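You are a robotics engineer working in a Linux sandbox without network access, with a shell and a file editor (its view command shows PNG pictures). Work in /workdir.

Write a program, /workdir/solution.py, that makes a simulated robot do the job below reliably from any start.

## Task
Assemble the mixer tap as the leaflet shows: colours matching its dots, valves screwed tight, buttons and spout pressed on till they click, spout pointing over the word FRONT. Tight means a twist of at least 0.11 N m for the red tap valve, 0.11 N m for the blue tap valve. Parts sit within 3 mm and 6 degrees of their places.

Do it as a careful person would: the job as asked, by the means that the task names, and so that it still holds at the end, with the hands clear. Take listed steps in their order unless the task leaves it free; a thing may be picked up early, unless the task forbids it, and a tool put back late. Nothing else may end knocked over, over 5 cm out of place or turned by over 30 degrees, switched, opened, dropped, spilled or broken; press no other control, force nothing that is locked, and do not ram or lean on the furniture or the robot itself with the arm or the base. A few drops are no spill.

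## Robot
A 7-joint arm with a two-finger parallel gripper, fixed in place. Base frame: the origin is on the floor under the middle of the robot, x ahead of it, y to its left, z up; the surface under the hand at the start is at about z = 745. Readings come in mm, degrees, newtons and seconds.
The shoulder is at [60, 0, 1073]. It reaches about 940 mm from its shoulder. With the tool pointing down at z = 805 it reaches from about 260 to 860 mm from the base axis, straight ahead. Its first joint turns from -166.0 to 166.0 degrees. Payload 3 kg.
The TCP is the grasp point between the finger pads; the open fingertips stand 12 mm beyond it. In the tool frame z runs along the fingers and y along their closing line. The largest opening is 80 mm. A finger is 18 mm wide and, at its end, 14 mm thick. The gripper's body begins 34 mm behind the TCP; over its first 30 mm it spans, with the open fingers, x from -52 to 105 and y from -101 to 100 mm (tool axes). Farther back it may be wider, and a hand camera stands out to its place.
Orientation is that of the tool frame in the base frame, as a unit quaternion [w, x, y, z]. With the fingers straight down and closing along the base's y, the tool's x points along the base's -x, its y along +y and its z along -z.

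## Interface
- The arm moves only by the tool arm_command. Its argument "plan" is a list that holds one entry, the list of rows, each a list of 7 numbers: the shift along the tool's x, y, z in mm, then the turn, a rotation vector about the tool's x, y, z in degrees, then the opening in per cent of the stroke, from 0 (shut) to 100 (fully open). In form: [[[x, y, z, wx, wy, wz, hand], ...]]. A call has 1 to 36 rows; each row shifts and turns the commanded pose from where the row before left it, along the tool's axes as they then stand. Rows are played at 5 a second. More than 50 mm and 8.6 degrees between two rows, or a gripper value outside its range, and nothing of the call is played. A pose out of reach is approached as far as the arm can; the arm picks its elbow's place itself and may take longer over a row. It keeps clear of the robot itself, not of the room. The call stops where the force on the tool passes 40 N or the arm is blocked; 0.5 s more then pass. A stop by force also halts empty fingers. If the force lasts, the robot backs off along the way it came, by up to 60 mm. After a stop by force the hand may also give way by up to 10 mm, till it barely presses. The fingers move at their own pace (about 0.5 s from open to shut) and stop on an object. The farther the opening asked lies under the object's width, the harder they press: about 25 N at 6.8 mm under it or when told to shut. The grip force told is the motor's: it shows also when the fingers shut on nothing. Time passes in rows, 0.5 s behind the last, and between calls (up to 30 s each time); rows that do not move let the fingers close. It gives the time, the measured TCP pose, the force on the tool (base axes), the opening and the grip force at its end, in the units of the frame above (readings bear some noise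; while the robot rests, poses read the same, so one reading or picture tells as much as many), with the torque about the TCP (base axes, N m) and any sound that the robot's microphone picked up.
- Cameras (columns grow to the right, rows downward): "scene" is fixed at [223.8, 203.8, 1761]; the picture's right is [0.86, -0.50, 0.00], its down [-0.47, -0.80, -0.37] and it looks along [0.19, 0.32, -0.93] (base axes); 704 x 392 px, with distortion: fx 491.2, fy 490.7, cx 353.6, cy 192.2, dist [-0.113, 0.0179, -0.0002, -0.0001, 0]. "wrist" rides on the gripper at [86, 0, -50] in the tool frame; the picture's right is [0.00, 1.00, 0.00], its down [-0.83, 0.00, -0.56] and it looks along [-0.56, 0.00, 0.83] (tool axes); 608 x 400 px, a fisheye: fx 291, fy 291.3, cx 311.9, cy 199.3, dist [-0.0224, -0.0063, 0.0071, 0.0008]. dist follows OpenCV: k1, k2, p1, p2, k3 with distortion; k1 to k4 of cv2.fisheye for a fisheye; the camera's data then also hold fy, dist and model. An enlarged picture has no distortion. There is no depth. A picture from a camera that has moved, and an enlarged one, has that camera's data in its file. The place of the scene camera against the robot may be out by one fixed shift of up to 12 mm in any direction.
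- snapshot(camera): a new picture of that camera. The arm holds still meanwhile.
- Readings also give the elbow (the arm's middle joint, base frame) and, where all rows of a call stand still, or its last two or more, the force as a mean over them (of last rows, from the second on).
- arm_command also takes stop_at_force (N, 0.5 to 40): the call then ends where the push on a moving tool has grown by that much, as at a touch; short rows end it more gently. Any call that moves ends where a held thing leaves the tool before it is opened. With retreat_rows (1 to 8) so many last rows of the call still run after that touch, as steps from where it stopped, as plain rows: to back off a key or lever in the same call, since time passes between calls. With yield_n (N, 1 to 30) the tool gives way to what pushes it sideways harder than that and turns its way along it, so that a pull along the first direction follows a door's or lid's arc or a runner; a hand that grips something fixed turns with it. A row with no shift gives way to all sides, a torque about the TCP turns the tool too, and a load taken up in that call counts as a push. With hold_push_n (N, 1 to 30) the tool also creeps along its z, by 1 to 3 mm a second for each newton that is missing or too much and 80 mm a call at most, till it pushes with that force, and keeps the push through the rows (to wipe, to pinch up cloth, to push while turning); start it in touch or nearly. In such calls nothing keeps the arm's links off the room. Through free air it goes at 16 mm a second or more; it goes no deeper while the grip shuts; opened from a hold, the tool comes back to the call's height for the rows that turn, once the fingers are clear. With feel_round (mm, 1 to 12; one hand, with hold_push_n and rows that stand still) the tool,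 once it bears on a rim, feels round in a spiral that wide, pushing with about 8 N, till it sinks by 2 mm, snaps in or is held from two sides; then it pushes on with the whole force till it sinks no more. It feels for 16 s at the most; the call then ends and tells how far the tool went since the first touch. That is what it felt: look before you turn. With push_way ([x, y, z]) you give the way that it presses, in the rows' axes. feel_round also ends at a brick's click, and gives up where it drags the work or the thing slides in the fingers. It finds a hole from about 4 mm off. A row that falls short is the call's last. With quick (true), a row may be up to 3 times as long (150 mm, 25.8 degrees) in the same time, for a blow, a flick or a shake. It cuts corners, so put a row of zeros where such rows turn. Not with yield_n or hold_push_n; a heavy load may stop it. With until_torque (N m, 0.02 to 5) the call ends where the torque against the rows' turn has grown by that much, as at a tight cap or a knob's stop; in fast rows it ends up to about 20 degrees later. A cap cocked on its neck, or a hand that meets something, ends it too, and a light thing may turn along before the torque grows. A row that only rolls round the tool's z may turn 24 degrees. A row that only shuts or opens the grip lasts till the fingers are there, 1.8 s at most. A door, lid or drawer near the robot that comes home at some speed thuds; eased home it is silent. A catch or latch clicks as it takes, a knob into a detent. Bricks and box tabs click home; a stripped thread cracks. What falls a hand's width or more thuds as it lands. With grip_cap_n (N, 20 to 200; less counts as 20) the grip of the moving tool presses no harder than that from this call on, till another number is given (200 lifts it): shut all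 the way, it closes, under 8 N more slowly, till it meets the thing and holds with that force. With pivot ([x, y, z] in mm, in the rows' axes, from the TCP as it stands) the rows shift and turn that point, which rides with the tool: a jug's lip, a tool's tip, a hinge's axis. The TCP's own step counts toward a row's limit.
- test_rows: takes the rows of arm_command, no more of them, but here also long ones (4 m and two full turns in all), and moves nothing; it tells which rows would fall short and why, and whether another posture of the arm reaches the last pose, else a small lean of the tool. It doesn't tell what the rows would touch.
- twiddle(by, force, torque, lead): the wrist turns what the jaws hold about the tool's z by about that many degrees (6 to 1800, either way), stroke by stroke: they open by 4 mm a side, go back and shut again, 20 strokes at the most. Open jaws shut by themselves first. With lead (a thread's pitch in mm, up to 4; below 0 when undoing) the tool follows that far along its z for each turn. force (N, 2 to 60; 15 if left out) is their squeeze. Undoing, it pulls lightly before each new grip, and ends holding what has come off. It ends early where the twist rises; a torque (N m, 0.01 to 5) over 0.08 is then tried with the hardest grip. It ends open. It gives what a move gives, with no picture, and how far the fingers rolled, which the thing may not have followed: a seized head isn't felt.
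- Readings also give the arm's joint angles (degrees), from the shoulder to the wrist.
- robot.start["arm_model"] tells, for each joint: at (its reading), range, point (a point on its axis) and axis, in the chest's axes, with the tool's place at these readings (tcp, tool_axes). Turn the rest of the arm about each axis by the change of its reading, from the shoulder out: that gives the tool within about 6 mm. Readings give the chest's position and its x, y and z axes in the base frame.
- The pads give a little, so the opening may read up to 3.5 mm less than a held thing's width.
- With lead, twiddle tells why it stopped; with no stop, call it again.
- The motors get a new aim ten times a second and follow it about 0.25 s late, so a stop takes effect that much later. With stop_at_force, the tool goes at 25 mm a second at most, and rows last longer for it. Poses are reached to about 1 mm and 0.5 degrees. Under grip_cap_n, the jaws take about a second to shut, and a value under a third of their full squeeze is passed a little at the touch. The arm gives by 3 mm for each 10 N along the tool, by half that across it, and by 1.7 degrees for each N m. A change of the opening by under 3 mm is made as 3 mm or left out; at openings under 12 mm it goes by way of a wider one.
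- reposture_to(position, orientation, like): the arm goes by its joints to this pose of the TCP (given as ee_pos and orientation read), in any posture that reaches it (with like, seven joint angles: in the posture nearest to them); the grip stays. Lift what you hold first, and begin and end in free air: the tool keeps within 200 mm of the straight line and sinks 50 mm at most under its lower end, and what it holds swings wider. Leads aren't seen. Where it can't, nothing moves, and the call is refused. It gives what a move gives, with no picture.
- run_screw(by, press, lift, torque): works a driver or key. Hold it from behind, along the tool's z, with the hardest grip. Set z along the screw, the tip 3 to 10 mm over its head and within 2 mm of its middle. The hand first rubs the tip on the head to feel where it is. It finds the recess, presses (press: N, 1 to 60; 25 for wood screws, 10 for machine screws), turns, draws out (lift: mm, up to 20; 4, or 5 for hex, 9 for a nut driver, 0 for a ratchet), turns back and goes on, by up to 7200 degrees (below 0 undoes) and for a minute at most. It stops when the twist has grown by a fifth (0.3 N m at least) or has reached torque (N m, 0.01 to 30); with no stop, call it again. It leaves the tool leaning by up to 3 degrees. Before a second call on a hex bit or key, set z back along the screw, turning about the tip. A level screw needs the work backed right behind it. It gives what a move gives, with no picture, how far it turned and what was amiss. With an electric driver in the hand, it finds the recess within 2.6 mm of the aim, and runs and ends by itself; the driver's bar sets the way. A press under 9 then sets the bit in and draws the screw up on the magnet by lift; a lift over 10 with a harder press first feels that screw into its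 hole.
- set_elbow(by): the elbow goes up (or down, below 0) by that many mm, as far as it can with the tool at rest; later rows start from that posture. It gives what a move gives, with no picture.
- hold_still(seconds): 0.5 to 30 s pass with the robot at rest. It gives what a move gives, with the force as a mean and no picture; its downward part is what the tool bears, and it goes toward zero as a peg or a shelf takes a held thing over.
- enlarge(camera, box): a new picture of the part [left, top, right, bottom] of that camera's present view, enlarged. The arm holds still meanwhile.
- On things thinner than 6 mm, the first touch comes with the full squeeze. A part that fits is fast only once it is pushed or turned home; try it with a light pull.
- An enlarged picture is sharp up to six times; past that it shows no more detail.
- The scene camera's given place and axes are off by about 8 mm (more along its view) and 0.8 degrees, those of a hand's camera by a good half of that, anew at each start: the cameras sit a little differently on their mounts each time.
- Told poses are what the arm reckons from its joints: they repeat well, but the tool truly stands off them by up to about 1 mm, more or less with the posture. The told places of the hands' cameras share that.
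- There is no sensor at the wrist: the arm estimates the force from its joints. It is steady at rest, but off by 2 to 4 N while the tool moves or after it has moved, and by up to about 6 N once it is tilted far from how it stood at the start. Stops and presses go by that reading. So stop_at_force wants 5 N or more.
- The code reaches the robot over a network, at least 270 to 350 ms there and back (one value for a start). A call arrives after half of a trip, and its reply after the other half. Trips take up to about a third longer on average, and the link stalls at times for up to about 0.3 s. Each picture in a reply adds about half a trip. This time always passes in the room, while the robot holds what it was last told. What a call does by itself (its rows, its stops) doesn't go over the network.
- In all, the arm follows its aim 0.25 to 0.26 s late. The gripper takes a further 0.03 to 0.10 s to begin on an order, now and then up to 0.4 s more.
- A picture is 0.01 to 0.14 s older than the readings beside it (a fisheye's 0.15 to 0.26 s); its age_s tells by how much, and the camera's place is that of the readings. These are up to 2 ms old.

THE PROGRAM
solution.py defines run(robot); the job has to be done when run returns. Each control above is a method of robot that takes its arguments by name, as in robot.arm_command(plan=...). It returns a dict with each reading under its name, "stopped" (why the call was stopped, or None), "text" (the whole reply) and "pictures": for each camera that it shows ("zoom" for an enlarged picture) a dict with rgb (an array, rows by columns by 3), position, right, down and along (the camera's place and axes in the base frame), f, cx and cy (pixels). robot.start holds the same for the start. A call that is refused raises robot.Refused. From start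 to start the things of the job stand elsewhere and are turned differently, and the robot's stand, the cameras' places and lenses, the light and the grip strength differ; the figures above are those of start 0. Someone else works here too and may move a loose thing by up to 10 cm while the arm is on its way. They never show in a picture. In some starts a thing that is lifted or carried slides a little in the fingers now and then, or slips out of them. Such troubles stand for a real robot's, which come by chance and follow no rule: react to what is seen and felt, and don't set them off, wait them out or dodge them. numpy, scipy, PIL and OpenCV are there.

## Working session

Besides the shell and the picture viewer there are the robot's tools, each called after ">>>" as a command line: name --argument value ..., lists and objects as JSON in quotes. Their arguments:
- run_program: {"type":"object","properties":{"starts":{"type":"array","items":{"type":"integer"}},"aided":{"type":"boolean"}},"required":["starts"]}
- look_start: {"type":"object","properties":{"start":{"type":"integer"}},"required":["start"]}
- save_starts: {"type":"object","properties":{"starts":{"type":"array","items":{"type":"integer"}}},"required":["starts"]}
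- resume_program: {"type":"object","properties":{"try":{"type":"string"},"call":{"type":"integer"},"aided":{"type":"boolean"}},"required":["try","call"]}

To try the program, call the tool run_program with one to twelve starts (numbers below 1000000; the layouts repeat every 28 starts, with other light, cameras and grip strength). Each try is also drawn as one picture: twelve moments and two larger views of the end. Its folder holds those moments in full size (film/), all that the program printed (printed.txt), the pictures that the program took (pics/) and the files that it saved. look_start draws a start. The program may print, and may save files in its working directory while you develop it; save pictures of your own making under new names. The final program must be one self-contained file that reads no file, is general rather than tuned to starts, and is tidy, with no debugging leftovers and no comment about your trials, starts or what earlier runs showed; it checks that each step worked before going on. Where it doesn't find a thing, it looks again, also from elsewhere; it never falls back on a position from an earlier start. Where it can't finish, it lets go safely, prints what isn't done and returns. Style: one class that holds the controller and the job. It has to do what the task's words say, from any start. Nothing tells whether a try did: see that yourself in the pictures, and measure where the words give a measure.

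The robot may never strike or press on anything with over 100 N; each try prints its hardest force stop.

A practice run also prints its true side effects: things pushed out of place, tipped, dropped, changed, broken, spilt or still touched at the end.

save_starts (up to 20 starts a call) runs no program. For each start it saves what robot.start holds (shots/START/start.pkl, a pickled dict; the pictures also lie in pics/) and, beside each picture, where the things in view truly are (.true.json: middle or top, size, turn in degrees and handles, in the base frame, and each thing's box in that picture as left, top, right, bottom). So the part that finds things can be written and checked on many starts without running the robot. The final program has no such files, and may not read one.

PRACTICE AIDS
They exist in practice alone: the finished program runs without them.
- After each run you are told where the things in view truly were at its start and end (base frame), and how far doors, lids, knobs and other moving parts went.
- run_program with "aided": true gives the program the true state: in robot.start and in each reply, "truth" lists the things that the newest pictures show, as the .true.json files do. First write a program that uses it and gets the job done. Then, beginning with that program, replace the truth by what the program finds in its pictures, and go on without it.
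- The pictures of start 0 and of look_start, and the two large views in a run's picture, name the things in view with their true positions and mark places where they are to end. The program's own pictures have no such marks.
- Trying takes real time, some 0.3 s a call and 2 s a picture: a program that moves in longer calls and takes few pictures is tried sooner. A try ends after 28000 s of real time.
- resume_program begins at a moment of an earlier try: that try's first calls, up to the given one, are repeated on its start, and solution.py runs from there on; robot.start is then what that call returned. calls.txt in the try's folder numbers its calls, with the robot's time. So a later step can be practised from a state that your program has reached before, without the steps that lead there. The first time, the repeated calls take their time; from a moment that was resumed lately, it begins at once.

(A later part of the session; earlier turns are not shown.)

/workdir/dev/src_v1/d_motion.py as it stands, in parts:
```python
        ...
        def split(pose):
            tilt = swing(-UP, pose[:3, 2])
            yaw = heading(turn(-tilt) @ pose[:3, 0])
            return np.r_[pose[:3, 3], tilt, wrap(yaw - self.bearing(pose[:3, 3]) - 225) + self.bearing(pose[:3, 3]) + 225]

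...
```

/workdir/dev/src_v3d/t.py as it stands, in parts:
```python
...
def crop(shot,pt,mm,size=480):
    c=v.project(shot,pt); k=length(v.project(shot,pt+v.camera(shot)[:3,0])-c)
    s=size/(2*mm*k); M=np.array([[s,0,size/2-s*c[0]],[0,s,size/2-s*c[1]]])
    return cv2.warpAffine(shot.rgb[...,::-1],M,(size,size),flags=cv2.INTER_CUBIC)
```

```bash
cd /workdir; cat src/d_motion.py; cat mk.sh; cat final.py; ls src
```

```text
    # ---------------------------------------------------------------- moving

    def measured(self):
        axes = Rotation.from_quat(np.roll(self.reading["orientation"], -1)).as_matrix()
        return frame(self.reading["ee_pos"], axes)

    def note(self, reply):
        """Keeps the readings of a reply, listens for a snap and notices a lost part."""
        self.reading = {**self.reading, **reply}
        self.snapped |= self.heard("snap") or self.heard("click")
        if self.held and (self.reading["opening"] < self.held.width / 2 or "left the tool" in reply["text"]):
            self.lose()
        return reply["stopped"]

    def heard(self, sound):
        return any(line.startswith("heard") and sound in line for line in self.reading["text"].splitlines())

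    def lose(self):
        """Notes where to look for the part that has slipped out."""
        self.tool = self.measured()
        part, here = self.held.part, self.tool[:3, 3]
        self.held = part.pose = None
        seat = self.seat_of(part)
        part.lead, part.stray = here, part.stray and here[2] < TABLE + 80
        part.on_tap = raised(seat, 5) if length((seat[:3, 3] - here)[:2]) < 60 else None
        raise Trouble(f"the {part.name} slipped out of the fingers")

    def rows(self, poses):
        steps = [inverse(a) @ b for a, b in zip([self.tool, *poses], poses)]
        return [[*map(float, np.r_[s[:3, 3], turn_of(s)]), float(self.jaws / 0.8)] for s in steps]

    def play(self, poses, **options):
        """Takes the tool through the poses; gives the reason if it was stopped."""
        for first in range(0, len(poses), 36):
            batch = poses[first:first + 36]
            stopped = self.note(self.robot.arm_command(plan=[self.rows(batch)], **options))
            if "out of reach" in self.reading["text"]:
                stopped = stopped or "out of reach"
            self.tool = self.measured() if stopped else batch[-1]
            if stopped:
                return stopped
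        return None

    @staticmethod
    def bearing(point):
        return heading(point - SHOULDER)

    def state(self, pose, roll=-45):
        """Place, tilt and yaw of a tool pose; the yaw is unwound to suit that angle of the last joint."""
        tilt, middle = swing(-UP, pose[:3, 2]), self.bearing(pose[:3, 3]) + 180 - roll
        return np.r_[pose[:3, 3], tilt, middle + wrap(heading(turn(-tilt) @ pose[:3, 0]) - middle)]

    def path(self, goals, pace=45.0):
        """Eases from goal to goal, turning the way round that keeps the last joint within its range."""
        poses, a = [], self.state(self.tool, self.reading["joint angles"][6])
        pace = min(pace, 30) if self.held else pace
        for b in map(self.state, goals):
            if abs(wrap(b[6] - a[6])) < 10 and length(b[:2] - a[:2]) < 70:
                b[6] = a[6] + wrap(b[6] - a[6])
            rows = max(length(b[:3] - a[:3]) / pace, (length(b[3:6] - a[3:6]) + abs(b[6] - a[6])) / 8.2)
            weights = np.ones(int(rows) + 1) if rows < 1.5 else np.r_[0.3, 0.7, np.ones(int(rows) - 1), 0.7, 0.3]
            states = a + (b - a) * np.cumsum(weights / weights.sum())[:, None]
            poses += poses[-1:] + [frame(s[:3], turn(s[3:6]) @ pointing(s[6])) for s in states]
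            a = b
        return poses

    def move(self, *goals, pace=45.0, **options):
        return self.play(self.path(goals, pace), **options)

    def rise(self, height, **options):
        return self.move(raised(self.tool, height), **options)

    def feel_to(self, goal):
        """Goes slowly toward the goal; True if the tool met something."""
        return bool(self.move(goal, pace=8, stop_at_force=14))

    def depth(self, pose):
        """How far the hand and what it holds reach below the TCP at that pose."""
        points = corners(hand_boxes(self.reading["opening"]))
        if self.held:
            points = np.r_[points, put(self.held.pose, self.held.part.model.hull)]
        return -(points @ pose[2, :3]).min()

    def level(self, *goals):
        """The TCP's height at which it can go through the goals above all that stands on the table."""
        tallest = 185 if any(p.kind == "spout" and p.on_tap is not None for p in self.parts) else 140
        return TABLE + tallest + 20 + max(map(self.depth, self.path([self.tool, *goals])))

    def aloft(self, pose, level):
        """The pose lifted to that level, and drawn toward the shoulder as far as the arm needs it."""
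        pose = raised(pose, max(0, level - pose[2, 3]))
        inward = unit((SHOULDER - pose[:3, 3]) * [1, 1, 0])
        return next((p for p in (frame(d * inward) @ pose for d in range(0, 200, 4)) if self.spans(p)), pose)

    def detour(self, start, end):
        """Poses in front of the tap by which the held part goes round tall things instead of over them."""
        line = np.linspace(start, end, 40)[:, :2, 3]
        line = line[np.minimum(length(line - line[0]), length(line - line[-1])) > 60]
        points = self.obstacles(self.held.part, start[:3, 3], 800)
        if not len(line) or cKDTree(points[points[:, 2] > TABLE + 58, :2]).query(line)[0].min() > 25:
            return []
        poses = []
        for pose in (start, end):
            at = put(self.body, put(inverse(self.body), pose[:3, 3]) * [0, 0.9, 1] - 145 * X)
            poses.append(frame(at, turn((self.bearing(at) - self.bearing(pose[:3, 3])) * UP) @ pose[:3, :3]))
        return poses

    def route(self, goal):
        """The poses by which the tool goes to the goal, or to a safe level over it. With a part in it,
        the hand makes large turns only while it points down, since a leaning wrist would wind up."""
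        start, end = plumb(self.tool), plumb(goal)
        winds = (self.held and angle(start[:3, 0], end[:3, 0]) > 60
                 and max(angle(pose[:3, 2], -UP) for pose in (self.tool, goal)) > 30)
        goals = [start, end, goal] if winds else [goal]
        level = self.level(*goals)
        poses = [self.aloft(pose, level) for pose in (self.tool, *goals)]
        half = len(poses) // 2
        poses[half:half] = self.detour(poses[half - 1], poses[half]) if self.held else []
        return poses[bool(poses[0][2, 3] < self.tool[2, 3] + 1):]

    def skim(self, poses, goal):
        """The poses lowered so that the held part passes just above what stands below it."""
        def cells(points):
            return tuple(np.clip(points[:, :2] / 5 + 250, 0, 499).astype(int).T)

        points = np.concatenate([self.obstacles(self.held.part, goal[:3, 3], 900),
                                 *(board.hull + 115 * UP for board in self.boards if not board.surveyed)])
        tops = np.full((500, 500), TABLE + 15.0)
        np.maximum.at(tops, cells(points), points[:, 2])
        tops = ndimage.maximum_filter(tops, 11) + 24
        skin = np.concatenate([put(self.held.pose, self.held.part.model.hull),
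                               *(lid(*box) for box in hand_boxes(self.held.width))])
        needs = [self.tool[2, 3]]
        for pose in poses:
            points = put(pose, skin)
            needs.append(pose[2, 3] + (tops[cells(points)] - points[:, 2]).max())
        needs[-1] = max(needs[-1], goal[2, 3])
        rows = np.arange(len(needs))
        heights = (needs - 15 * np.maximum(np.abs(rows - rows[1:, None]) - 1, 0)).max(1)
        return [raised(pose, min(0, height - pose[2, 3])) for pose, height in zip(poses, heights)]

    def travel(self, goal):
        poses = self.path(self.route(goal))
        stopped = self.play(self.skim(poses, goal) if self.held else poses)
        if stopped:
            raise Trouble(f"the arm was stopped on its way: {stopped}")

    def allowed(self, *goals):
        """Asks the robot whether its joints allow the way through the goals."""
        poses = self.path(goals)
        reply = self.robot.test_rows(plan=[self.rows(poses[::-1][::len(poses) // 36 + 1][::-1])])
        self.log("test", reply["text"][:110])
        return "would fall short" not in reply

    def can_go(self, goal):
        return self.allowed(*self.route(goal), goal)

    def climb(self):
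        """Gets the tool high enough for a change of posture, leaning it as the joints need."""
        leans = [turn(yaw * UP) @ X * lean for lean in (0, 10, 20, 30) for yaw in range(0, 360, 45 if lean else 360)]
        for _ in range(8):
            if self.tool[2, 3] < TABLE + 335:
                goals = (self.aloft(shifted(self.tool, np.r_[0, 0, 50, lean]), 0) for lean in leans)
                self.move(next(filter(self.allowed, goals), self.tool), pace=15)

    def set_jaws(self, opening):
        self.jaws = float(np.clip(opening, 0, 80))
        self.play([self.tool])
        return self.reading["opening"]

    def push(self):
        """The upward force on the resting tool."""
        self.note(self.robot.hold_still(seconds=0.5))
        return self.reading["force"][2]

    @staticmethod
    def spans(pose):
        """Whether the wrist stays within the arm's length."""
        arm = pose[:3, 3] - 207 * pose[:3, 2] - SHOULDER
        along = arm @ pose[:3, 2]
        return np.hypot(along, np.sqrt(arm @ arm - along ** 2) - 88) < 708

    def reachable(self, pose):
        """Whether the arm is long enough and the last joint stays within its range."""
        return self.spans(pose) and abs(wrap(heading(plumb(pose)[:3, 0]) - self.bearing(pose[:3, 3]) - 45)) > 11

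    def close_up(self, point, span):
        """An enlarged picture of all that lies within span of the point."""
        self.lens.told = self.tool @ MOUNT
        half = min(self.lens.f * np.arctan2(span, length(point - self.eye(self.lens))), self.lens.extent[1] / 2)
        middle = np.clip(self.project(self.lens, point), half, self.lens.extent - half)
        self.note(self.robot.enlarge(camera="wrist", box=[int(v) for v in (*(middle - half), *(middle + half))]))
        return self.develop(self.reading["pictures"]["zoom"])

    def look_down(self, point, span, aside=0.0):
        """An enlarged picture from above the point, or from so far to its left."""
        outward = self.bearing(point)
        eye = np.r_[point[:2], np.clip(point[2], TABLE + 16, TABLE + 40) + 265] + aside * turn(outward * UP) @ Y
        for lean in range(28, 72, 4):
            axes = pointing(outward + 180 * (length((point - SHOULDER)[:2]) < 500), lean)
            goal = frame(eye - axes @ MOUNT[:3, 3], axes)
            if self.reachable(goal):
                self.travel(goal)
                return self.close_up(point, span)
        raise Trouble("a place to look at is out of reach")

    def overview(self, bearing):
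        """A wide picture of the table in that direction, taken with the arm in its plain posture."""
        goal = frame(SHOULDER + turn(bearing * UP) @ [490, 0, 15], pointing(bearing + 180))
        self.jaws = 0.0 if self.held else 80.0
        self.move(self.aloft(self.tool, self.level(goal)), goal)
        if length((self.tool - goal)[:3, 3]) > 5 or np.abs(self.reading["joint angles"][2::2]).max() > 25:
            self.climb()
            self.note(self.robot.reposture_to(
                position=goal[:3, 3].tolist(), like=[float(bearing), 10, 0, 110, 0, 60, 0],
                orientation=np.roll(Rotation.from_matrix(goal[:3, :3]).as_quat(), 1).tolist()))
            self.tool = self.measured()
        self.note(self.robot.snapshot(camera="wrist"))
        return self.develop(self.reading["pictures"]["wrist"])

    def straighten(self):
        """Brings the arm back to its plain posture if the elbow or the wrist has swung far out."""
        if np.abs(self.reading["joint angles"][2:5:2]).max() > 50:
            self.overview(self.outlook)
#!/bin/bash
cd /workdir/src; cat a_geo.py b_models.py c_vision.py d_motion.py e_job.py y_debug.py ${1:-z_run}.py > /workdir/solution.py; python3 -m pyflakes /workdir/solution.py 2>/dev/null; python3 -c "import ast;ast.parse(open('/workdir/solution.py').read())"
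import ast
src=''.join(open('/workdir/src/%s.py'%f).read() for f in 'a_geo b_models c_vision d_motion e_job'.split())
tree=ast.parse(src); drop=set()
for n in ast.walk(tree):
    if isinstance(n,ast.Expr) and isinstance(n.value,ast.Call) and isinstance(n.value.func,ast.Attribute) and n.value.func.attr=='log' and getattr(n.value.func.value,'id','')=='self':
        drop|=set(range(n.lineno,n.end_lineno+1))
out=''.join(l for i,l in enumerate(src.splitlines(True),1) if i not in drop)
out=out.rstrip('\n')+'\n\n\ndef run(robot):\n    MixerTapJob(robot).run()\n'
open('/workdir/solution.py','w').write(out)
tree=ast.parse(out)
for f in ast.walk(tree):
    if isinstance(f,ast.FunctionDef):
        st={n.id for n in ast.walk(f) if isinstance(n,ast.Name) and isinstance(n.ctx,ast.Store)}|{a.arg for a in f.args.args}
        ld={n.id for n in ast.walk(f) if isinstance(n,ast.Name) and isinstance(n.ctx,ast.Load)}
        if st-ld-{'_'}: print('unused in',f.name,st-ld-{'_'})
print(len(out.splitlines()),'lines; longest',max(map(len,out.splitlines())),'; log/show left:',out.count('self.log'),out.count('self.show'))
a_geo.py
b_models.py
c_vision.py
d_motion.py
e_job.py
fitm.py
t.py
t1.py
t2.py
t3.py
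t4.py
t5.py
t6.py
y_debug.py
z_dbg.py
z_drop.py
z_exp.py
z_run.py
z_stat.py
```

```bash
cd /workdir; python3 - <<'E'
from PIL import Image, ImageDraw
import glob,os,re
tiles=[]
for s in range(120,130):
    calls=[l.split() for l in open(f'runs/034_start{s}/calls.txt')]
    tw=[int(c[0]) for c in calls if c[-1]=='twiddle']
    # k-th snapshot after the last twiddle
    snaps=[int(c[0]) for c in calls if c[-1]=='snapshot']
    k=next(i for i,n in enumerate(snaps) if n>tw[-1])
    w=sorted(glob.glob(f'runs/034_start{s}/pics/*_wrist.png'))[1:]
    print(s,tw,len(snaps),len(w))
    im=Image.open(w[k]).convert('RGB').crop((130,40,490,280)).resize((540,360),Image.LANCZOS)
    ImageDraw.Draw(im).text((5,5),str(s),fill='yellow'); tiles.append(im)
M=Image.new('RGB',(540*3,360*4))
for i,t in enumerate(tiles): M.paste(t,((i%3)*540,(i//3)*360))
M.save('pics/valves034.png')
E
```

```text
120 [42, 67] 13 13
121 [40, 65] 14 14
122 [40, 65] 16 16
123 [40, 65] 14 14
124 [40, 41, 103, 104] 17 17
125 [40, 65] 14 14
126 [40, 65] 17 17
127 [40, 65] 14 14
128 [40, 65] 14 14
129 [51, 76] 15 15
```

View /workdir/pics/valves034.png

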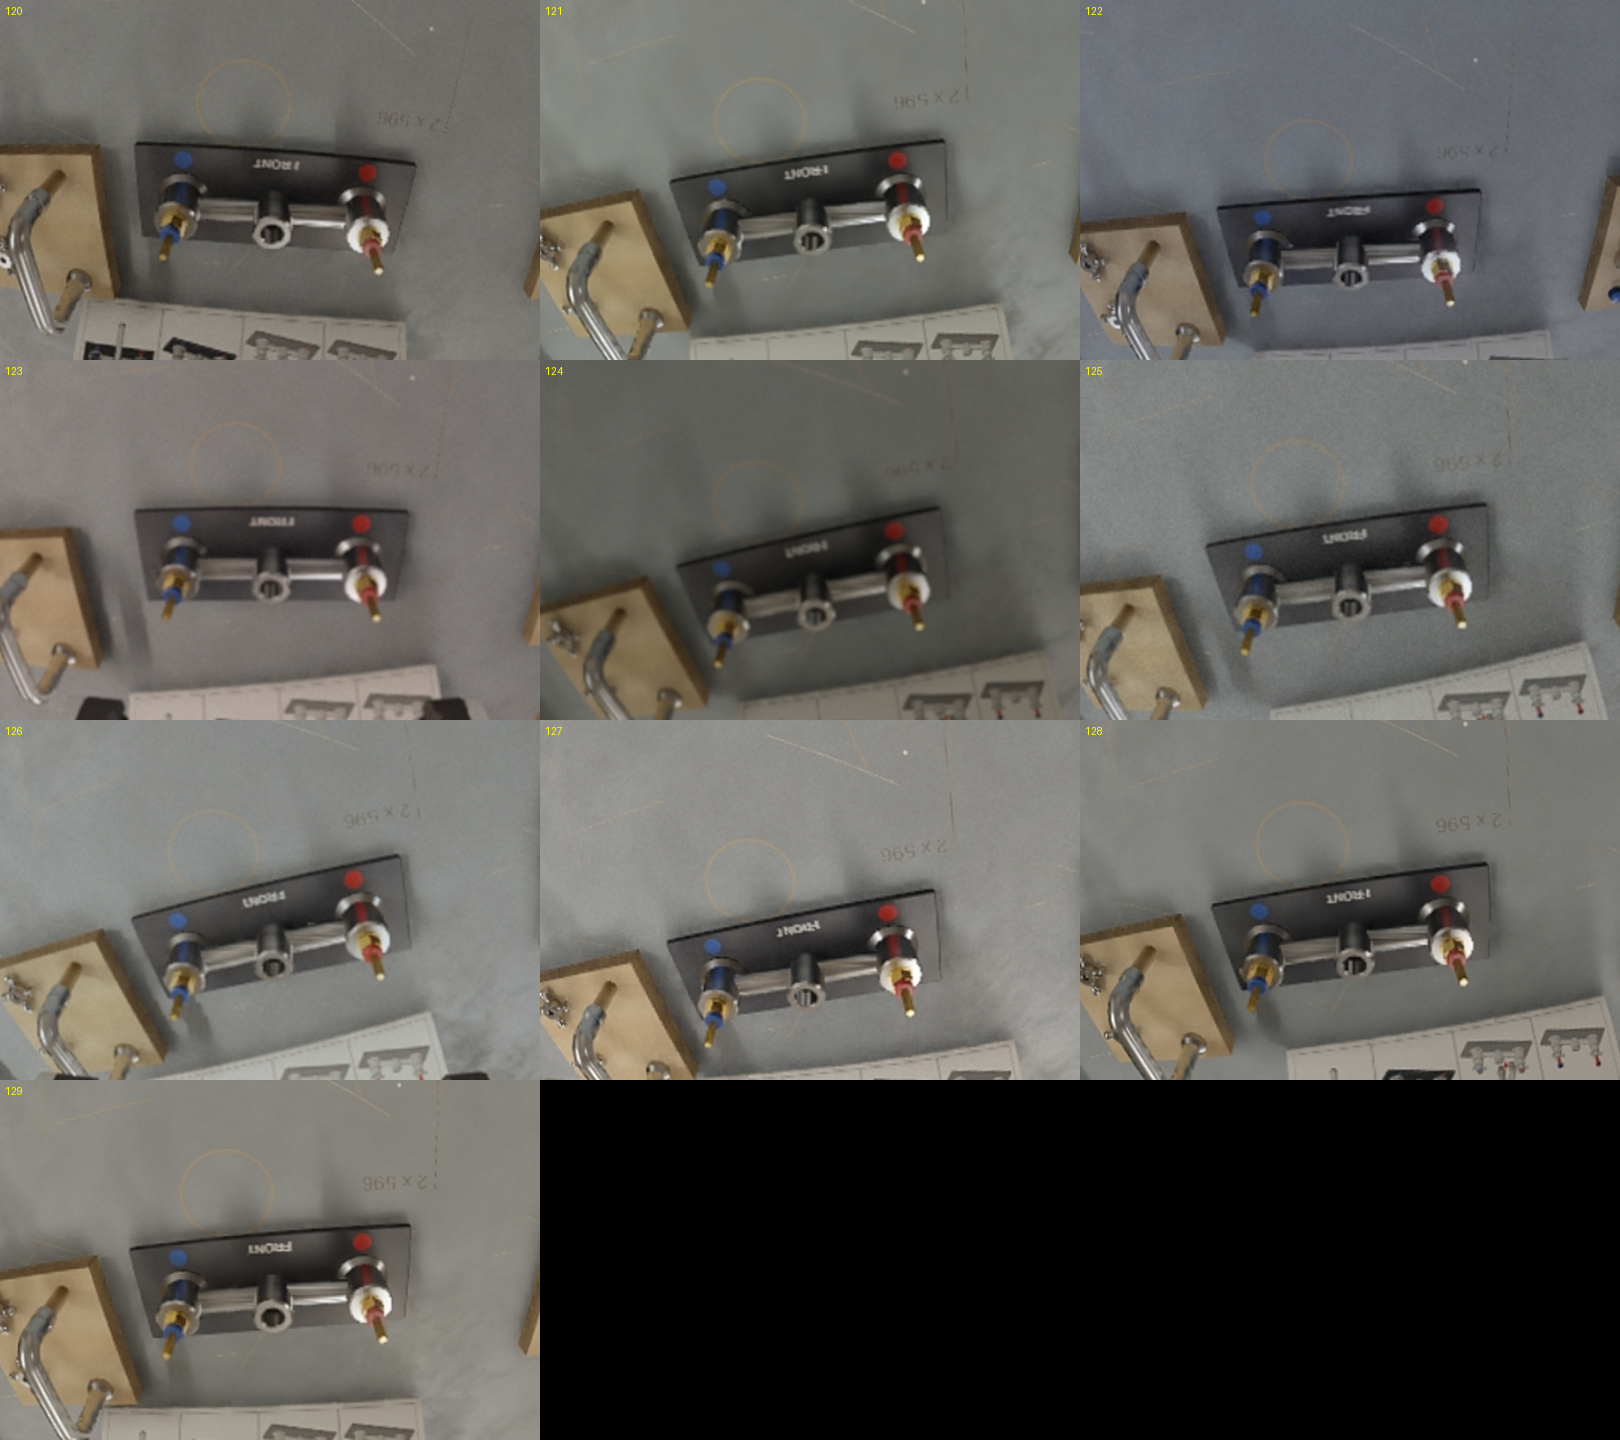

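```bash
cd /workdir; sed -n 395,432p src/e_job.py; cat src/c_vision.py
```

```text
            part.failed.append(grasp.tool)
            raise

    def close_on(self, part, shot, grasp, grip):
        """Goes to the grasp and shuts the fingers, after a second look from close by."""
        self.jaws, planned = grasp.opening, grasp.tool
        self.travel(raised(planned, 48))
        if self.feel_to(raised(planned, 48)):
            raise Trouble(f"something is in the way to the {part.name}")
        pose, near = self.look_closer(part, shot)
        tool = frame(put(pose @ inverse(part.pose), planned[:3, 3]), planned[:3, :3])
        better = None if grasp.rough else self.grasp_for(part, pose, grip)
        if better and length(turn_of(inverse(tool) @ better.tool)) < 8 and length((better.tool - tool)[:3, 3]) < 8:
            tool = better.tool
        goal = frame(self.tool[:3, 3] + tool[:3, 3] - near.hand[:3, 3], tool[:3, :3])
        if self.move(raised(goal, 36), goal, pace=8, stop_at_force=14):
            if length((self.tool - goal)[:3, 3]) > 4 or not part.stray:
                raise Trouble(f"the fingers met something beside the {part.name}")
            self.rise(2)
            tool = frame((self.tool - goal)[:3, 3]) @ tool
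        width = self.set_jaws(0)
        self.log("width", width, "lean", angle(tool[:3, 2], -UP), "yaw", wrap(heading(tool[:3, 0]) - self.ahead), "rough" * grasp.rough)
        if width < 6 or grasp.stands and abs(width - part.width) > 3.5:
            raise Trouble(f"the fingers missed the {part.name}")
        self.held = Record(part=part, pose=inverse(tool) @ pose, origin=pose, width=width, rough=grasp.rough)

    def slide_holder(self, distance):
        """Slides the holder toward the robot by the gripped spout."""
        before = self.tool[:3, 3]
        self.move(frame(before - distance * self.body[:3, 0], self.tool[:3, :3]), pace=8, stop_at_force=25)
        shift = (self.tool[:3, 3] - before) * [1, 1, 0]
        self.pulled -= shift @ self.body[:3, 0]
        board = min(self.boards, key=lambda b: length(b.at - before))
        board.at, board.hull, self.post = board.at + shift, board.hull + shift, self.post + shift
        self.held.origin = frame(shift) @ self.held.origin
        self.log("slid", shift, self.pulled)

    def pull_holder(self, shot):

    # ---------------------------------------------------------------- seeing

    def develop(self, picture):
        """Turns a picture into maps of edge strength, one for each edge direction."""
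        rgb = np.asarray(picture["rgb"], np.uint8)
        axes = np.array([picture[k] for k in ("right", "down", "along")]).T
        told = frame(picture["position"], Rotation.from_matrix(axes).as_matrix())
        tone = np.log(rgb.astype(np.float32) + 24)

        def slopes(blur):
            soft = cv2.GaussianBlur(tone, (0, 0), blur)
            gx, gy = cv2.Sobel(soft, -1, 1, 0) / 8, cv2.Sobel(soft, -1, 0, 1) / 8
            return (gx * gx).sum(2), (gx * gy).sum(2), (gy * gy).sum(2)

        def across(square, way):
            c, s = np.float32(np.cos(way)), np.float32(np.sin(way))
            return np.sqrt(np.maximum(square[0] * c * c + 2 * square[1] * c * s + square[2] * s * s, 0))

        fine, broad = slopes(1.1), slopes(3.5)
        floor = 0.006 + 2 * np.median(np.sqrt(fine[0] + fine[2]))
        edges = []
        for way in np.arange(EDGE_WAYS) * np.pi / EDGE_WAYS:
            sharp = np.maximum(across(fine, way) - 0.7 * across(fine, way + np.pi / 2) - across(broad, way), 0)
            edges.append(np.uint8(255 * sharp / (sharp + floor) + 0.5))
        return Record(rgb=rgb, told=told, hand=told @ inverse(MOUNT), f=picture["f"], dist=picture.get("dist"),
                      centre=np.array([picture["cx"], picture["cy"]]), extent=np.array(rgb.shape[1::-1]),
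                      edges=np.array(edges), spread=0, widened=None,
                      fingers=finger_model(self.reading["opening"]))

    def camera(self, shot, fix=None):
        fix = self.camera_fix if fix is None else fix
        return shot.told @ frame(fix[:3], turn(fix[3:]))

    def eye(self, shot):
        return self.camera(shot)[:3, 3]

    @staticmethod
    def fisheye(shot, off_axis):
        return off_axis * np.polyval([*shot.dist[::-1], 1], off_axis ** 2)

    def project(self, shot, points, fix=None):
        v = put(inverse(self.camera(shot, fix)), points)
        if shot.dist is None:
            return shot.centre + shot.f * v[..., :2] / np.maximum(v[..., 2:], 1)
        off_axis = np.arctan2(length(v[..., :2]), v[..., 2])[..., None]
        return shot.centre + shot.f * unit(v[..., :2]) * self.fisheye(shot, off_axis)

    def ground(self, shot, pixels, height):
        """The points at that height which the pixels show."""
        offset = (pixels - shot.centre) / shot.f
        if shot.dist is not None:
            table = np.linspace(0, 1.4, 200)
            offset = unit(offset) * np.tan(np.interp(length(offset), self.fisheye(shot, table), table))[:, None]
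        rays = np.c_[offset, np.ones(len(offset))] @ self.camera(shot)[:3, :3].T
        return self.eye(shot) + rays * (height - self.eye(shot)[2]) / np.minimum(rays[:, 2:], -0.05)

    def in_view(self, shot, points):
        pixel = self.project(shot, points)
        return ((pixel > 3) & (pixel < shot.extent - 4)).all(-1)

    def tint(self, shot, colour):
        """How far each pixel has the colour, from 0 to 1."""
        r, g, b = cv2.split(cv2.GaussianBlur(shot.rgb, (0, 0), 0.8) / self.white + 6)
        if colour == "wood":
            return np.clip(np.minimum(r / b - 1.25, g / b - 1.1) / 0.1, 0, 1)
        return np.clip((r / np.maximum(g, b) - 1.45) / 0.4 if colour == "red" else (b / r - 1.15) / 0.25, 0, 1)

    def patches(self, shot, colour, height, least, most):
        """Rectangles round the patches of a colour, taken to lie at that height, with sides in range."""
        mask = np.uint8(self.tint(shot, colour) > 0.5)
        if colour == "wood":
            mask = cv2.morphologyEx(mask, cv2.MORPH_OPEN, np.ones((5, 5), np.uint8))
        found = []
        for border in cv2.findContours(mask, cv2.RETR_EXTERNAL, cv2.CHAIN_APPROX_NONE)[0]:
            top, foot = (cv2.convexHull(np.float32(self.ground(shot, border[:, 0], z)[:, :2]))
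                         for z in (height, height - BOARD))
            shared = cv2.intersectConvexConvex(top, foot)[1] if colour == "wood" and len(top) > 2 else None
            middle, sides, yaw = cv2.minAreaRect(top if shared is None else shared)
            if least < min(sides) and max(sides) < most:
                half = np.r_[sides, 0] / 2
                found.append(Record(at=np.r_[middle, height],
                                    hull=put(frame([*middle, height], turn(yaw * UP)), lid(-half, half))))
        return found

    def changes(self, before, now):
        """Spots of the table that differ between two pictures from the same place, as (strength, spot) pairs."""
        grid = put(self.body, np.mgrid[-330:270:2, -600:560:2, 8:9][..., 0].transpose(1, 2, 0))
        old, new = (cv2.remap(cv2.GaussianBlur(np.log(shot.rgb + np.float32(24)), (0, 0), 0.7),
                              np.float32(self.project(shot, grid)), None, cv2.INTER_LINEAR) for shot in (before, now))
        new -= cv2.GaussianBlur(new - old, (0, 0), 20)
        gap = np.maximum(new - cv2.dilate(old, None), cv2.erode(old, None) - new).max(2)
        valid = (self.in_view(now, grid) & (length(self.project(now, grid) - now.centre) < 0.97 * now.f)
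                 & (np.abs(length((grid - SHOULDER)[..., :2]) - 620) < 300))
        heat = cv2.GaussianBlur(np.maximum(gap - 0.04, 0) * valid, (0, 0), 4)
        peaks = (heat == cv2.dilate(heat, np.ones((25, 25)))) & (heat > 0.015)
        return list(zip(heat[peaks], grid[peaks]))

    def contour(self, shot, thing, pose, cover=()):
        """The thing's outline as the picture should show it at that pose."""
        eye = self.eye(shot)
        rows = outline(thing, put(inverse(pose), eye))
        framed = self.in_view(shot, put(pose, rows[:, :3]))
        rows = rows[framed][~hidden(thing, rows[framed, :3], put(inverse(pose), eye))]
        local, points = rows[:, :3], put(pose, rows[:, :3])
        pixel = self.project(shot, points)
        along = unit(self.project(shot, put(pose, local + 0.2 * rows[:, 3:])) - pixel)
        seen = np.ones(len(rows), bool)
        for other, place in (*cover, (shot.fingers, shot.hand)):
            if other is not thing:
                seen &= ~hidden(other, put(inverse(place), points), put(inverse(place), eye))
        normal = along[:, ::-1] * [1, -1]
        way = np.round(np.arctan2(normal[:, 1], normal[:, 0]) / np.pi * EDGE_WAYS).astype(int)
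        scale = length(self.project(shot, points + self.camera(shot)[:3, 0]) - pixel)
        return Record(local=local[seen], points=points[seen], pixel=pixel[seen], normal=normal[seen],
                      way=way[seen] % EDGE_WAYS, scale=scale[seen],
                      share=framed.mean() * seen.sum() / max(len(seen), 1))

    def rate(self, shot, thing, pose, changes, slack, cover=(), most=260, share=0.0):
        """Rates changes of the pose, from 0 to 1, by the edges that lie within slack of the outline."""
        line = self.contour(shot, thing, pose, cover)
        if len(line.way) < 12 or line.share < share:
            return np.zeros(len(changes))
        spread = max(1, int(2 ** np.round(np.log2(slack * np.median(line.scale)))))
        if spread != shot.spread:
            disc = cv2.getStructuringElement(cv2.MORPH_ELLIPSE, (2 * (spread // 2) + 1,) * 2)
            shot.widened = np.array([cv2.GaussianBlur(cv2.dilate(e, disc), (0, 0), spread / 2) for e in shot.edges])
            shot.spread = spread

        def pixels(points, some):
            moved = points + some[:, None, :3]
            if some[:, 3:].any():
                moved += np.cross(np.radians(some[:, None, 3:]), points - pose[:3, 3])
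            at = np.clip(self.project(shot, moved) + 0.5, 0, shot.extent - 1).astype(int)
            return at[..., 1], at[..., 0]

        picked = np.linspace(0, len(line.way) - 1, min(most, len(line.way))).astype(int)
        score = np.concatenate([shot.widened[(line.way[picked], *pixels(line.points[picked], some))].mean(1)
                                for some in np.array_split(changes, len(changes) // 500 + 1)]) / 255
        eye = put(inverse(pose), self.eye(shot))
        for colour, spots in thing.paint.items():
            spots = put(pose, spots[~hidden(thing, spots, eye) & self.in_view(shot, put(pose, spots))][::2])
            if len(spots):
                score *= 0.4 + 0.6 * np.minimum(2 * self.tint(shot, colour)[pixels(spots, changes)].mean(1), 1)
        return score

    def search(self, shots, thing, pose, ways, cover=()):
        """The best pose within about one unit of each of the given ways of changing it."""
        reach = length(ways[:, :3]) + np.radians(length(ways[:, 3:])) * thing.size / 3
        tries = self.chance.uniform(-1, 1, (3000, len(ways)))
        tries[0] = 0
        for slack in np.geomspace(np.clip(reach.max() / 8, 0.4, 2), 0.25, 5):
            score = sum(self.rate(shot, thing, pose, tries @ ways, slack, cover) for shot in shots)
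            best = tries[np.argsort(-score)[:25]]
            tries = np.repeat(best, 50, axis=0)
            tries[1:] += self.chance.normal(0, 0.7 * slack, tries[1:].shape) / np.minimum(reach, 6)
        return shifted(pose, best[0] @ ways)

    def trace(self, shot, thing, pose, window, cover=()):
        """Pairs each point of the outline with the nearest strong edge across it."""
        line = self.contour(shot, thing, pose, cover)
        steps = np.linspace(-1, 1, 31)
        span = np.maximum(window * line.scale, 1.5)
        probe = line.pixel[:, None] + (span[:, None] * steps)[..., None] * line.normal[:, None]
        ways = np.broadcast_to(line.way[:, None], probe.shape[:2])
        strength = ndimage.map_coordinates(shot.edges, [ways, probe[..., 1], probe[..., 0]], float, order=1) / 255
        peak = steps[(strength * (1 - 0.5 * steps ** 2)).argmax(1)]
        strength *= np.abs(steps - peak[:, None]) * span[:, None] < 1.6
        weight = strength ** 4 + 1e-12
        line.pixel = (probe * weight[..., None]).sum(1) / weight.sum(1)[:, None]
        line.weight = strength.max(1)
        return line

    def misfit(self, shot, line, pose, fix=None):
        gap = self.project(shot, put(pose, line.local), fix) - line.pixel
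        return (gap * line.normal).sum(1) / line.scale * line.weight

    def settle(self, shots, thing, pose, ways, cover=()):
        """Fits the pose to the edges of all the pictures; gives it with a score from 0 to 1."""
        for window in (1.0, 0.6, 0.4):
            lines = [(shot, self.trace(shot, thing, pose, window, cover)) for shot in shots]

            def misfits(amounts):
                moved = shifted(pose, amounts @ ways)
                return np.concatenate([self.misfit(*pair, moved) for pair in lines] + [0.3 * amounts])

            fit = least_squares(misfits, np.zeros(len(ways)), loss="cauchy", f_scale=0.1, max_nfev=12)
            pose = shifted(pose, fit.x @ ways)
        return pose, np.mean([self.rate(shot, thing, pose, np.zeros((1, 6)), 0.25, cover) for shot in shots])

    def match(self, shot, thing, pose, ways, cover=()):
        return self.settle([shot], thing, self.search([shot], thing, pose, ways, cover), ways, cover)

    def leeway(self, thing, pose, shift, tilt, depth=0, shot=None):
        """Ways of moving a thing freely about its middle, and along a picture's line of sight."""
        middle = put(pose, thing.middle)
        tilt *= min(1, 80 / thing.size)
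        round_part = all(abs(s.axis[2]) == 1 for s in thing.solids)
        ways = ways_of(shift, shift, shift, tilt, tilt, 0 if round_part else tilt, axes=pose,
                       pivot=middle - pose[:3, 3])
        return np.vstack([ways, np.r_[depth * unit(middle - self.eye(shot)), 0, 0, 0]]) if depth else ways

    def in_tap(self, thing, pose):
        """Whether the thing would overlap the tap at that pose."""
        return inside(self.tap, put(inverse(self.body) @ pose, thing.hull[thing.hull[:, 2] > 0][::3])).mean() > 0.1

    def distinct(self, thing, rated, count, apart):
        """The best of the (score, pose) pairs that are unlike each other and clear of the tap."""
        picked = []
        for _, pose in sorted(rated, key=lambda pair: -pair[0]):
            if len(picked) < count and all(
                    length(pose[:3, 3] - p[:3, 3]) > apart or length(turn_of(inverse(p) @ pose)) > 3 * apart
                    for p in picked) and not self.in_tap(thing, pose):
                picked.append(pose)
        return picked

    def scan(self, shot, thing, rest, middles, span, period, count):
        """Finds a thing that rests in a given way round some points; gives (pose, score) pairs, the best first."""
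        step = max(2.5, thing.size / 45)
        yaws = np.arange(0, max(period, 1), min(15, np.degrees(4 * step / thing.size)))
        tiles = max(1, round(span / max(45, thing.size / (4 if span > 100 else 2))))

        def peaks(pose, reach, count):
            across = np.arange(-reach, reach + 0.1, min(step, reach / 3))
            changes = np.array([[x, y, 0, 0, 0, 0] for x in across for y in across])
            score = self.rate(shot, thing, pose, changes, 0.7 * step, most=70, share=0.4)
            score -= 0.8 * ndimage.gaussian_filter(score.reshape(len(across), -1), 4).ravel() * (count > 1)
            for _ in range(count):
                yield score.max(), shifted(pose, changes[score.argmax()])
                score[length(changes - changes[score.argmax()]) < 20] = -1

        rough, found = [], []
        for middle, (i, j), yaw in product(middles, np.ndindex(tiles, tiles), yaws):
            tile = middle + span * ((2 * np.array([i, j, 0]) + 1) / tiles - 1) * [1, 1, 0]
            rough += peaks(frame(tile, turn(yaw * UP)) @ rest, span / tiles, 2)
        finer = [next(peaks(pose, 1.5 * step, 1)) for pose in self.distinct(thing, rough, 10 * count, step)]
        for pose in self.distinct(thing, finer, count, 3 * step):
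            ways = ways_of(2 * step, 2 * step, 0, 0, 0, period and min(15, np.degrees(4 * step / thing.size)),
                           pivot=pose[:3, :3] @ thing.middle)
            pose, score = self.match(shot, thing, pose, ways)
            found.append((pose, score * min(1, self.contour(shot, thing, pose).share / 0.7)))
        return sorted(found, key=lambda pair: -pair[1])

    def pin_down(self, shots, thing, pose):
        """Climbs from a rough pose of a thing that may lie anyhow to the best one for two pictures."""
        start = self.search(shots[1:], thing, pose, self.leeway(thing, pose, 1, 6, 18, shots[0]))
        pose, score = self.settle(shots, thing, start, self.leeway(thing, start, 2, 5))
        for _ in range(6 if score > 0.2 else 0):
            start = self.search(shots, thing, pose, self.leeway(thing, pose, 2, 16, 6, shots[0]))
            other, better = self.settle(shots, thing, start, self.leeway(thing, start, 2, 5))
            if better < score + 0.01:
                break
            pose, score = other, better
        return pose, score
```

```bash
cd /workdir; sed -n 60,300p src/a_geo.py; cat src/y_debug.py src/z_dbg.py; echo ------; cat src/z_exp.py; echo -----; cat src/z_drop.py; cat dev/ed.py; ls runs | tr '\n' ' '
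```

```text
    return np.asarray(points, float) @ pose[:3, :3].T + pose[:3, 3]


def shifted(pose, change):
    """The pose after a shift and a turn about its own origin, both in base axes."""
    return frame(pose[:3, 3] + change[:3], turn(change[3:]) @ pose[:3, :3])


def raised(pose, height):
    return frame(pose[:3, 3] + height * UP, pose[:3, :3])


def plumb(tool):
    """The tool pose with its lean taken out."""
    return shifted(tool, np.r_[0, 0, 0, swing(tool[:3, 2], -UP)])


def ways_of(*sizes, axes=np.eye(3), pivot=(0, 0, 0)):
    """Ways of changing a pose: shifts along the axes and turns about them, of these sizes.
    The turns go round the pivot, which is counted from the pose's origin."""
    both = np.kron(np.eye(2), axes[:3, :3])
    ways = np.array([both[:, k] * size for k, size in enumerate(sizes) if size])
    ways[:, :3] += np.cross(pivot, np.radians(ways[:, 3:]))
    return ways


def pointing(yaw, lean=0.0):
    """Tool axes: fingers down, camera side toward yaw, fingers leaning to that side."""
    return turn(yaw * UP) @ np.diag([1.0, -1, -1]) @ turn(lean * Y)


def lathe(profile, at=(0, 0, 0), axis=UP):
    """A turned solid. Profile rows: radius, height, and 1 where a rim shows."""
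    radius, height, rim = np.array(profile, float).T
    return Record(radius=radius, height=height, rim=rim, at=np.array(at, float), axis=unit(axis))


def pipe(path, radius):
    path = np.array(path, float)
    return [lathe([(radius, 0, 0), (radius, length(b - a), 0)], a, b - a)
            for a, b in zip(path, path[1:])]


def ring(radius, at, axis=UP, count=48):
    """Corners of a closed polygon round an axis."""
    arc = np.linspace(0, 2 * np.pi, count + 1)[:, None]
    side = unit(np.cross(Y, axis) if abs(axis[1]) < 0.9 else X)
    return at + radius * (np.cos(arc) * side + np.sin(arc) * np.cross(axis, side))


def lid(low, high):
    """A grid of points on the top of a box."""
    xs, ys = (np.linspace(a, b, int((b - a) / 8) + 2) for a, b in zip(low[:2], high[:2]))
    return np.array([(x, y, high[2]) for x in xs for y in ys])


def model(solids=(), lines=(), boxes=(), paint=(), step=1.0):
    """Samples the fixed edges, the curved skin and the hull of a thing."""
    lines, edges, skin = list(lines), [], []
    for s in solids:
        lines += [ring(r, s.at + h * s.axis, s.axis)
                  for r, h, rim in zip(s.radius, s.height, s.rim) if rim]
        for r, h, dr, dh in zip(s.radius, s.height, np.diff(s.radius), np.diff(s.height)):
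            count = max(1, round(np.hypot(dr, dh) / step))
            skin += [[*(s.at + (h + k * dh) * s.axis), *s.axis, r + k * dr, dr / dh]
                     for k in (np.arange(count) + 0.5) / count if dh > 0.05]
    for line in map(np.array, lines):
        run = np.r_[0, np.cumsum(length(np.diff(line, axis=0)))]
        for d in np.arange(step / 2, run[-1], step):
            k = np.searchsorted(run, d) - 1
            along = unit(line[k + 1] - line[k])
            edges.append([*(line[k] + (d - run[k]) * along), *along])
    edges, skin = np.reshape(edges, (-1, 6)), np.reshape(skin, (-1, 8))
    hull = np.concatenate([edges[::4, :3], *(ring(s[6], s[:3], s[3:6], 12) for s in skin[::4]),
                           *(lid(*box) for box in boxes)])
    return Record(solids=solids, boxes=np.reshape(boxes, (-1, 2, 3)), paint=dict(paint), edges=edges, skin=skin,
                  hull=hull, middle=(hull.min(0) + hull.max(0)) / 2, size=np.ptp(hull, axis=0).max())


def joined(thing, other, pose):
    """One model of two things; the pose is that of the other in the first."""
    def moved(rows):
        return np.c_[put(pose, rows[:, :3]), rows[:, 3:6] @ pose[:3, :3].T, rows[:, 6:]]

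    solids = [Record(**{**vars(s), "at": put(pose, s.at), "axis": pose[:3, :3] @ s.axis}) for s in other.solids]
    return Record(**{**vars(thing), "solids": thing.solids + solids, "edges": np.r_[thing.edges, moved(other.edges)],
                     "skin": np.r_[thing.skin, moved(other.skin)], "hull": np.r_[thing.hull, put(pose, other.hull)]})


def inside(thing, points):
    within = np.zeros(points.shape[:-1], bool)
    for s in thing.solids:
        height = (points - s.at) @ s.axis
        radius = length(points - s.at - height[..., None] * s.axis)
        within |= radius < np.interp(height, s.height, s.radius, 0, 0) - 0.25
    for low, high in thing.boxes:
        within |= ((points > low) & (points < high)).all(-1)
    return within


def hidden(thing, points, eye):
    """Tells for each point whether the thing stands between it and the eye."""
    return inside(thing, points[:, None] + unit(eye - points)[:, None] * np.geomspace(0.7, 160, 48)[:, None]).any(1)


def outline(thing, eye):
    """Points and tangents of the thing's edges and of its silhouettes as seen from the eye."""
    middle, axis, radius, slope = np.split(thing.skin, [3, 6, 7], axis=1)
    above = ((eye - middle) * axis).sum(1, keepdims=True)
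    aside = eye - middle - above * axis
    cosine = (radius + slope * above) / np.maximum(length(aside)[:, None], 1e-6)
    rows = [thing.edges]
    for sine in np.sqrt(np.maximum(1 - cosine ** 2, 0)) * np.array([1, -1])[:, None, None]:
        out = cosine * unit(aside) + sine * np.cross(axis, unit(aside))
        point = middle + radius * out
        rows.append(np.c_[point, unit(np.cross(out - slope * axis, eye - point))][sine[:, 0] != 0])
    return np.concatenate(rows)

    def log(self, *words):
        np.set_printoptions(precision=2, suppress=True, linewidth=400)
        def tidy(w):
            if isinstance(w, (float, np.floating)): return round(float(w), 2)
            if isinstance(w, np.ndarray): return np.round(w.astype(float), 2).tolist()
            if isinstance(w, (list, tuple)): return [tidy(x) for x in w]
            return w
        import resource
        if words[0] == "DONE": words += (resource.getrusage(resource.RUSAGE_SELF).ru_maxrss // 1024, "MB")
        print("%6.1f" % self.reading["t"], *[tidy(w) for w in words], file=open("log.txt", "a"))

    def show(self, shot, thing, pose):
        import pickle
        self.count = getattr(self, "count", 0) + 1
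        im = shot.rgb[..., ::-1].astype(np.uint8).copy()
        for q in self.contour(shot, thing, pose).pixel:
            cv2.circle(im, tuple(int(round(16 * x)) for x in q), 12, (0, 255, 0), -1, cv2.LINE_AA, 4)
        cv2.imwrite("v%03d.jpg" % self.count, im)
        d = {k: v for k, v in vars(shot).items() if k not in ("edges", "widened", "fingers")}
        d["opening"] = float(2 * np.abs(shot.fingers.boxes[0][:, 1]).min())
        d["rgb"] = cv2.imencode(".png", shot.rgb.astype(np.uint8))[1]
        pickle.dump(dict(shot=d, pose=pose, fix=self.camera_fix, white=self.white, body=self.body, truth=getattr(self.robot, "truth", None)), open("v%03d.pkl" % self.count, "wb"))
        truth = getattr(self.robot, "truth", None) or []
        near = [t for t in truth if "centre" in t and length(np.array(t["centre"]) - pose[:3, 3]) < 120]
        near = sorted(near, key=lambda t: length(np.array(t["centre"])[:2] - pose[:2, 3]))[:1]
        return "v%03d" % self.count + "".join(" <%s %s y%s t%s>" % (t["name"], t["centre"], t.get("yaw"), t.get("tilt")) for t in near)



class Spy:
    def __init__(self, robot):
        self.inner, self.start, self.Refused, self.truth = robot, robot.start, robot.Refused, None

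    def __getattr__(self, name):
        def call(**k):
            r = getattr(self.inner, name)(**k)
            if r.get("pictures") and "truth" in r:
                self.truth = r["truth"]
            for line in r.get("text", "").splitlines():
                if line.startswith(("heard", "out of reach")) or (line.startswith("stopped") and "as much as was asked" not in line):
                    print("       !!", r.get("t"), name, line[:130], r.get("ee_pos"), r.get("force"), r.get("opening"), r.get("joint angles"), file=open("log.txt", "a"))
            return r
        return call


def run(robot):
    MixerTapJob(Spy(robot)).run()
------


class Spy:
    def __init__(self, robot):
        self.inner, self.start, self.Refused, self.truth = robot, robot.start, robot.Refused, None

    def __getattr__(self, name):
        def call(**k):
            r = getattr(self.inner, name)(**k)
            for line in r.get("text", "").splitlines():
                if line.startswith(("heard", "out of reach")) or (line.startswith("stopped") and "as much as was asked" not in line):
                    print("       !!", r.get("t"), name, line[:130], r.get("ee_pos"), r.get("force"), r.get("opening"), r.get("joint angles"), file=open("log.txt", "a"))
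            if name in ("arm_command", "reposture_to"):
                print("       ..", r.get("t"), name, r.get("ee_pos"), r.get("force"), r.get("joint angles"), file=open("log.txt", "a"))
            return r
        return call


def run(robot):
    robot.start = {**robot.start, **robot.snapshot(camera="wrist")}
    j = MixerTapJob(Spy(robot))
    j.body = frame([537.3822, 401.9624, 746.0577], turn(44.854 * UP))
    j.ahead, j.outlook = 44.854, j.bearing(j.body[:3, 3])
    j.camera_fix = np.array([-1.047, 1.066, -6.059, -0.353, 0.102, -0.124])
    for p in j.parts[:-1]:
        p.done = True
        j.tap = joined(j.tap, p.model, frame([0, p.side * 90, p.seat]))
    part = j.parts[-1]
    part.stray = True
    if robot.start["opening"] < 25:
        j.jaws = 0
        pose = frame([636.7, 147, 761], Rotation.from_matrix([[0.9714, 0.0231, 0.2363], [0.2372, -0.051, -0.9701], [-0.0103, 0.9984, -0.055]]).as_matrix())
        hand = frame([530.7012, 402.5446, 898.4645], Rotation.from_matrix([[-0.7262, 0.0926, 0.6812], [0.0656, 0.9957, -0.0654], [-0.6843, -0.0028, -0.7292]]).as_matrix())
        seen = frame([538.6936, 402.2698, 850.9736], Rotation.from_matrix([[0.0534, -0.9985, 0.0157], [0.9986, 0.0534, 0.0012], [-0.002, 0.0156, 0.9999]]).as_matrix())
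        j.held = Record(part=part, pose=inverse(hand) @ seen, origin=pose, width=21.6, rough=False)
        j.boards = [Record(at=np.array([786, 222, 772.]), hull=put(frame([786, 222, 772], turn(-45 * UP)), lid(np.array([-100, -95, 0]), np.array([100, 95, 0]))), surveyed=True)]
        def old_route(goal):
            lifted, over = (j.aloft(pose, j.level(goal)) for pose in (j.tool, goal))
            return [lifted] * bool(lifted[2, 3] > j.tool[2, 3] + 1) + (j.detour(lifted, over) if j.held else []) + [over]
        j.route = old_route
        j.mount()
        del j.route
        j.log("pressed", j.press_home())
        j.let_go()
        part.on_tap, part.fixed, part.fast = j.seat_of(part), False, False
    else:
        j.jaws = robot.start["opening"]
        part.on_tap = j.seat_of(part)
    j.straighten()
    j.first_views = {}
    calls = iter(range(3))
    advance = j.advance
    j.advance = lambda *a: (next(calls), advance(*a))
    j.fit(part)
    print("done", part.done)
-----


SCENES = SCENARIO


class Spy:
    def __init__(self, robot):
        import zlib
        self.inner, self.start, self.Refused, self.truth = robot, robot.start, robot.Refused, None
        self.rng = np.random.default_rng(zlib.crc32(np.ascontiguousarray(robot.start["pictures"]["wrist"]["rgb"]).tobytes()))
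        self.armed = False

    def __getattr__(self, name):
        def call(**k):
            job = self.job
            if name == "arm_command" and self.armed and job.held and len(k) == 1 and len(k["plan"][0]) > 3 and not (len(k["plan"][0]) == 36 and self.rng.random() < 0.45):
                self.armed = False
                rows = k["plan"][0]
                cut = int(self.rng.integers(max(0, len(rows) - 7) if self.rng.random() < 0.3 else 0, len(rows)))
                wide = min(100.0, (job.held.width + 12) / 0.8)
                r = self.inner.arm_command(plan=[rows[:cut] + [q[:6] + [wide] for q in rows[cut:cut + 2]]])
                r = self.inner.arm_command(plan=[[[0.0] * 7]])
                r["stopped"] = "the held thing left the tool"
                job.log("DROP", job.held.part.name, cut, len(rows), r["ee_pos"])
                return r
            r = getattr(self.inner, name)(**k)
            if r.get("pictures") and "truth" in r:
                self.truth = r["truth"]
            for line in r.get("text", "").splitlines():
                if line.startswith(("heard", "out of reach")) or (line.startswith("stopped") and "as much as was asked" not in line):
                    print("       !!", r.get("t"), name, line[:130], r.get("ee_pos"), r.get("force"), r.get("opening"), r.get("joint angles"), file=open("log.txt", "a"))
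            return r
        return call


def run(robot):
    spy = Spy(robot)
    job = spy.job = MixerTapJob(spy)
    only, chance, times, kinds = SCENES[int(spy.rng.integers(len(SCENES)))]
    job.log("SCENARIO", only, chance, times, kinds)
    fit = job.fit
    job.fit = lambda part: fit(part) if not only or part.kind in only else None
    quota = {p.name: times * (spy.rng.random() < chance) * (not kinds or p.kind in kinds) for p in job.parts}
    mount, spots = job.mount, job.new_spots

    def mount_and_drop():
        part = job.held.part
        if quota[part.name] > 0 and part.on_tap is None:
            quota[part.name] -= 1
            spy.armed = True
        try:
            mount()
        finally:
            spy.armed = False

    def spots_and_truth(part, *a):
        found = spots(part, *a)
        job.log("truth", [(t["centre"], t["yaw"], t["tilt"]) for t in spy.truth or [] if t["name"].endswith(part.kind)])
        return found

    job.mount, job.new_spots = mount_and_drop, spots_and_truth
    job.run()
G,B,V,M,J=['/workdir/src/%s.py'%n for n in 'a_geo b_models c_vision d_motion e_job'.split()]
def sub(p,a,b,new):
    s=open(p).read(); i=s.index(a); j=s.index(b,i) if b else len(s)
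    open(p,'w').write(s[:i]+new+s[j:])
def rep(p,a,b):
    s=open(p).read(); assert s.count(a)==1,(p,a,s.count(a)); open(p,'w').write(s.replace(a,b))
002_start1 004_start3 005_start7 006_start12 007_start12 008_start12 009_start12 010_start12 011_start12 012_start12 013_start12 014_start12 015_start12 016_start12 017_start12 018_start0 018_start15 018_start21 018_start7 019_start0 019_start1 019_start10 019_start11 019_start15 019_start2 019_start3 019_start4 019_start5 019_start6 019_start8 019_start9 020_start12 021_start1 021_start15 021_start4 021_start5 022_start4 023_start1 023_start15 023_start4 023_start5 024_start0 024_start1 024_start10 024_start2 024_start3 024_start7 024_start8 024_start9 025_start1 025_start15 025_start2 025_start3 025_start7 025_start8 026_start13 026_start14 026_start16 026_start17 027_start13 027_start14 027_start16 027_start17 028_start102 028_start103 028_start104 028_start43 029_start104 029_start105 029_start106 029_start107 029_start108 029_start109 029_start110 029_start111 030_start106 030_start112 030_start113 030_start114 030_start115 030_start116 030_start15 030_start4 031_start113 032_start113 033_start113 034_start120 034_start121 034_start122 034_start123 034_start124 034_start125 034_start126 034_start127 034_start128 034_start129 
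```

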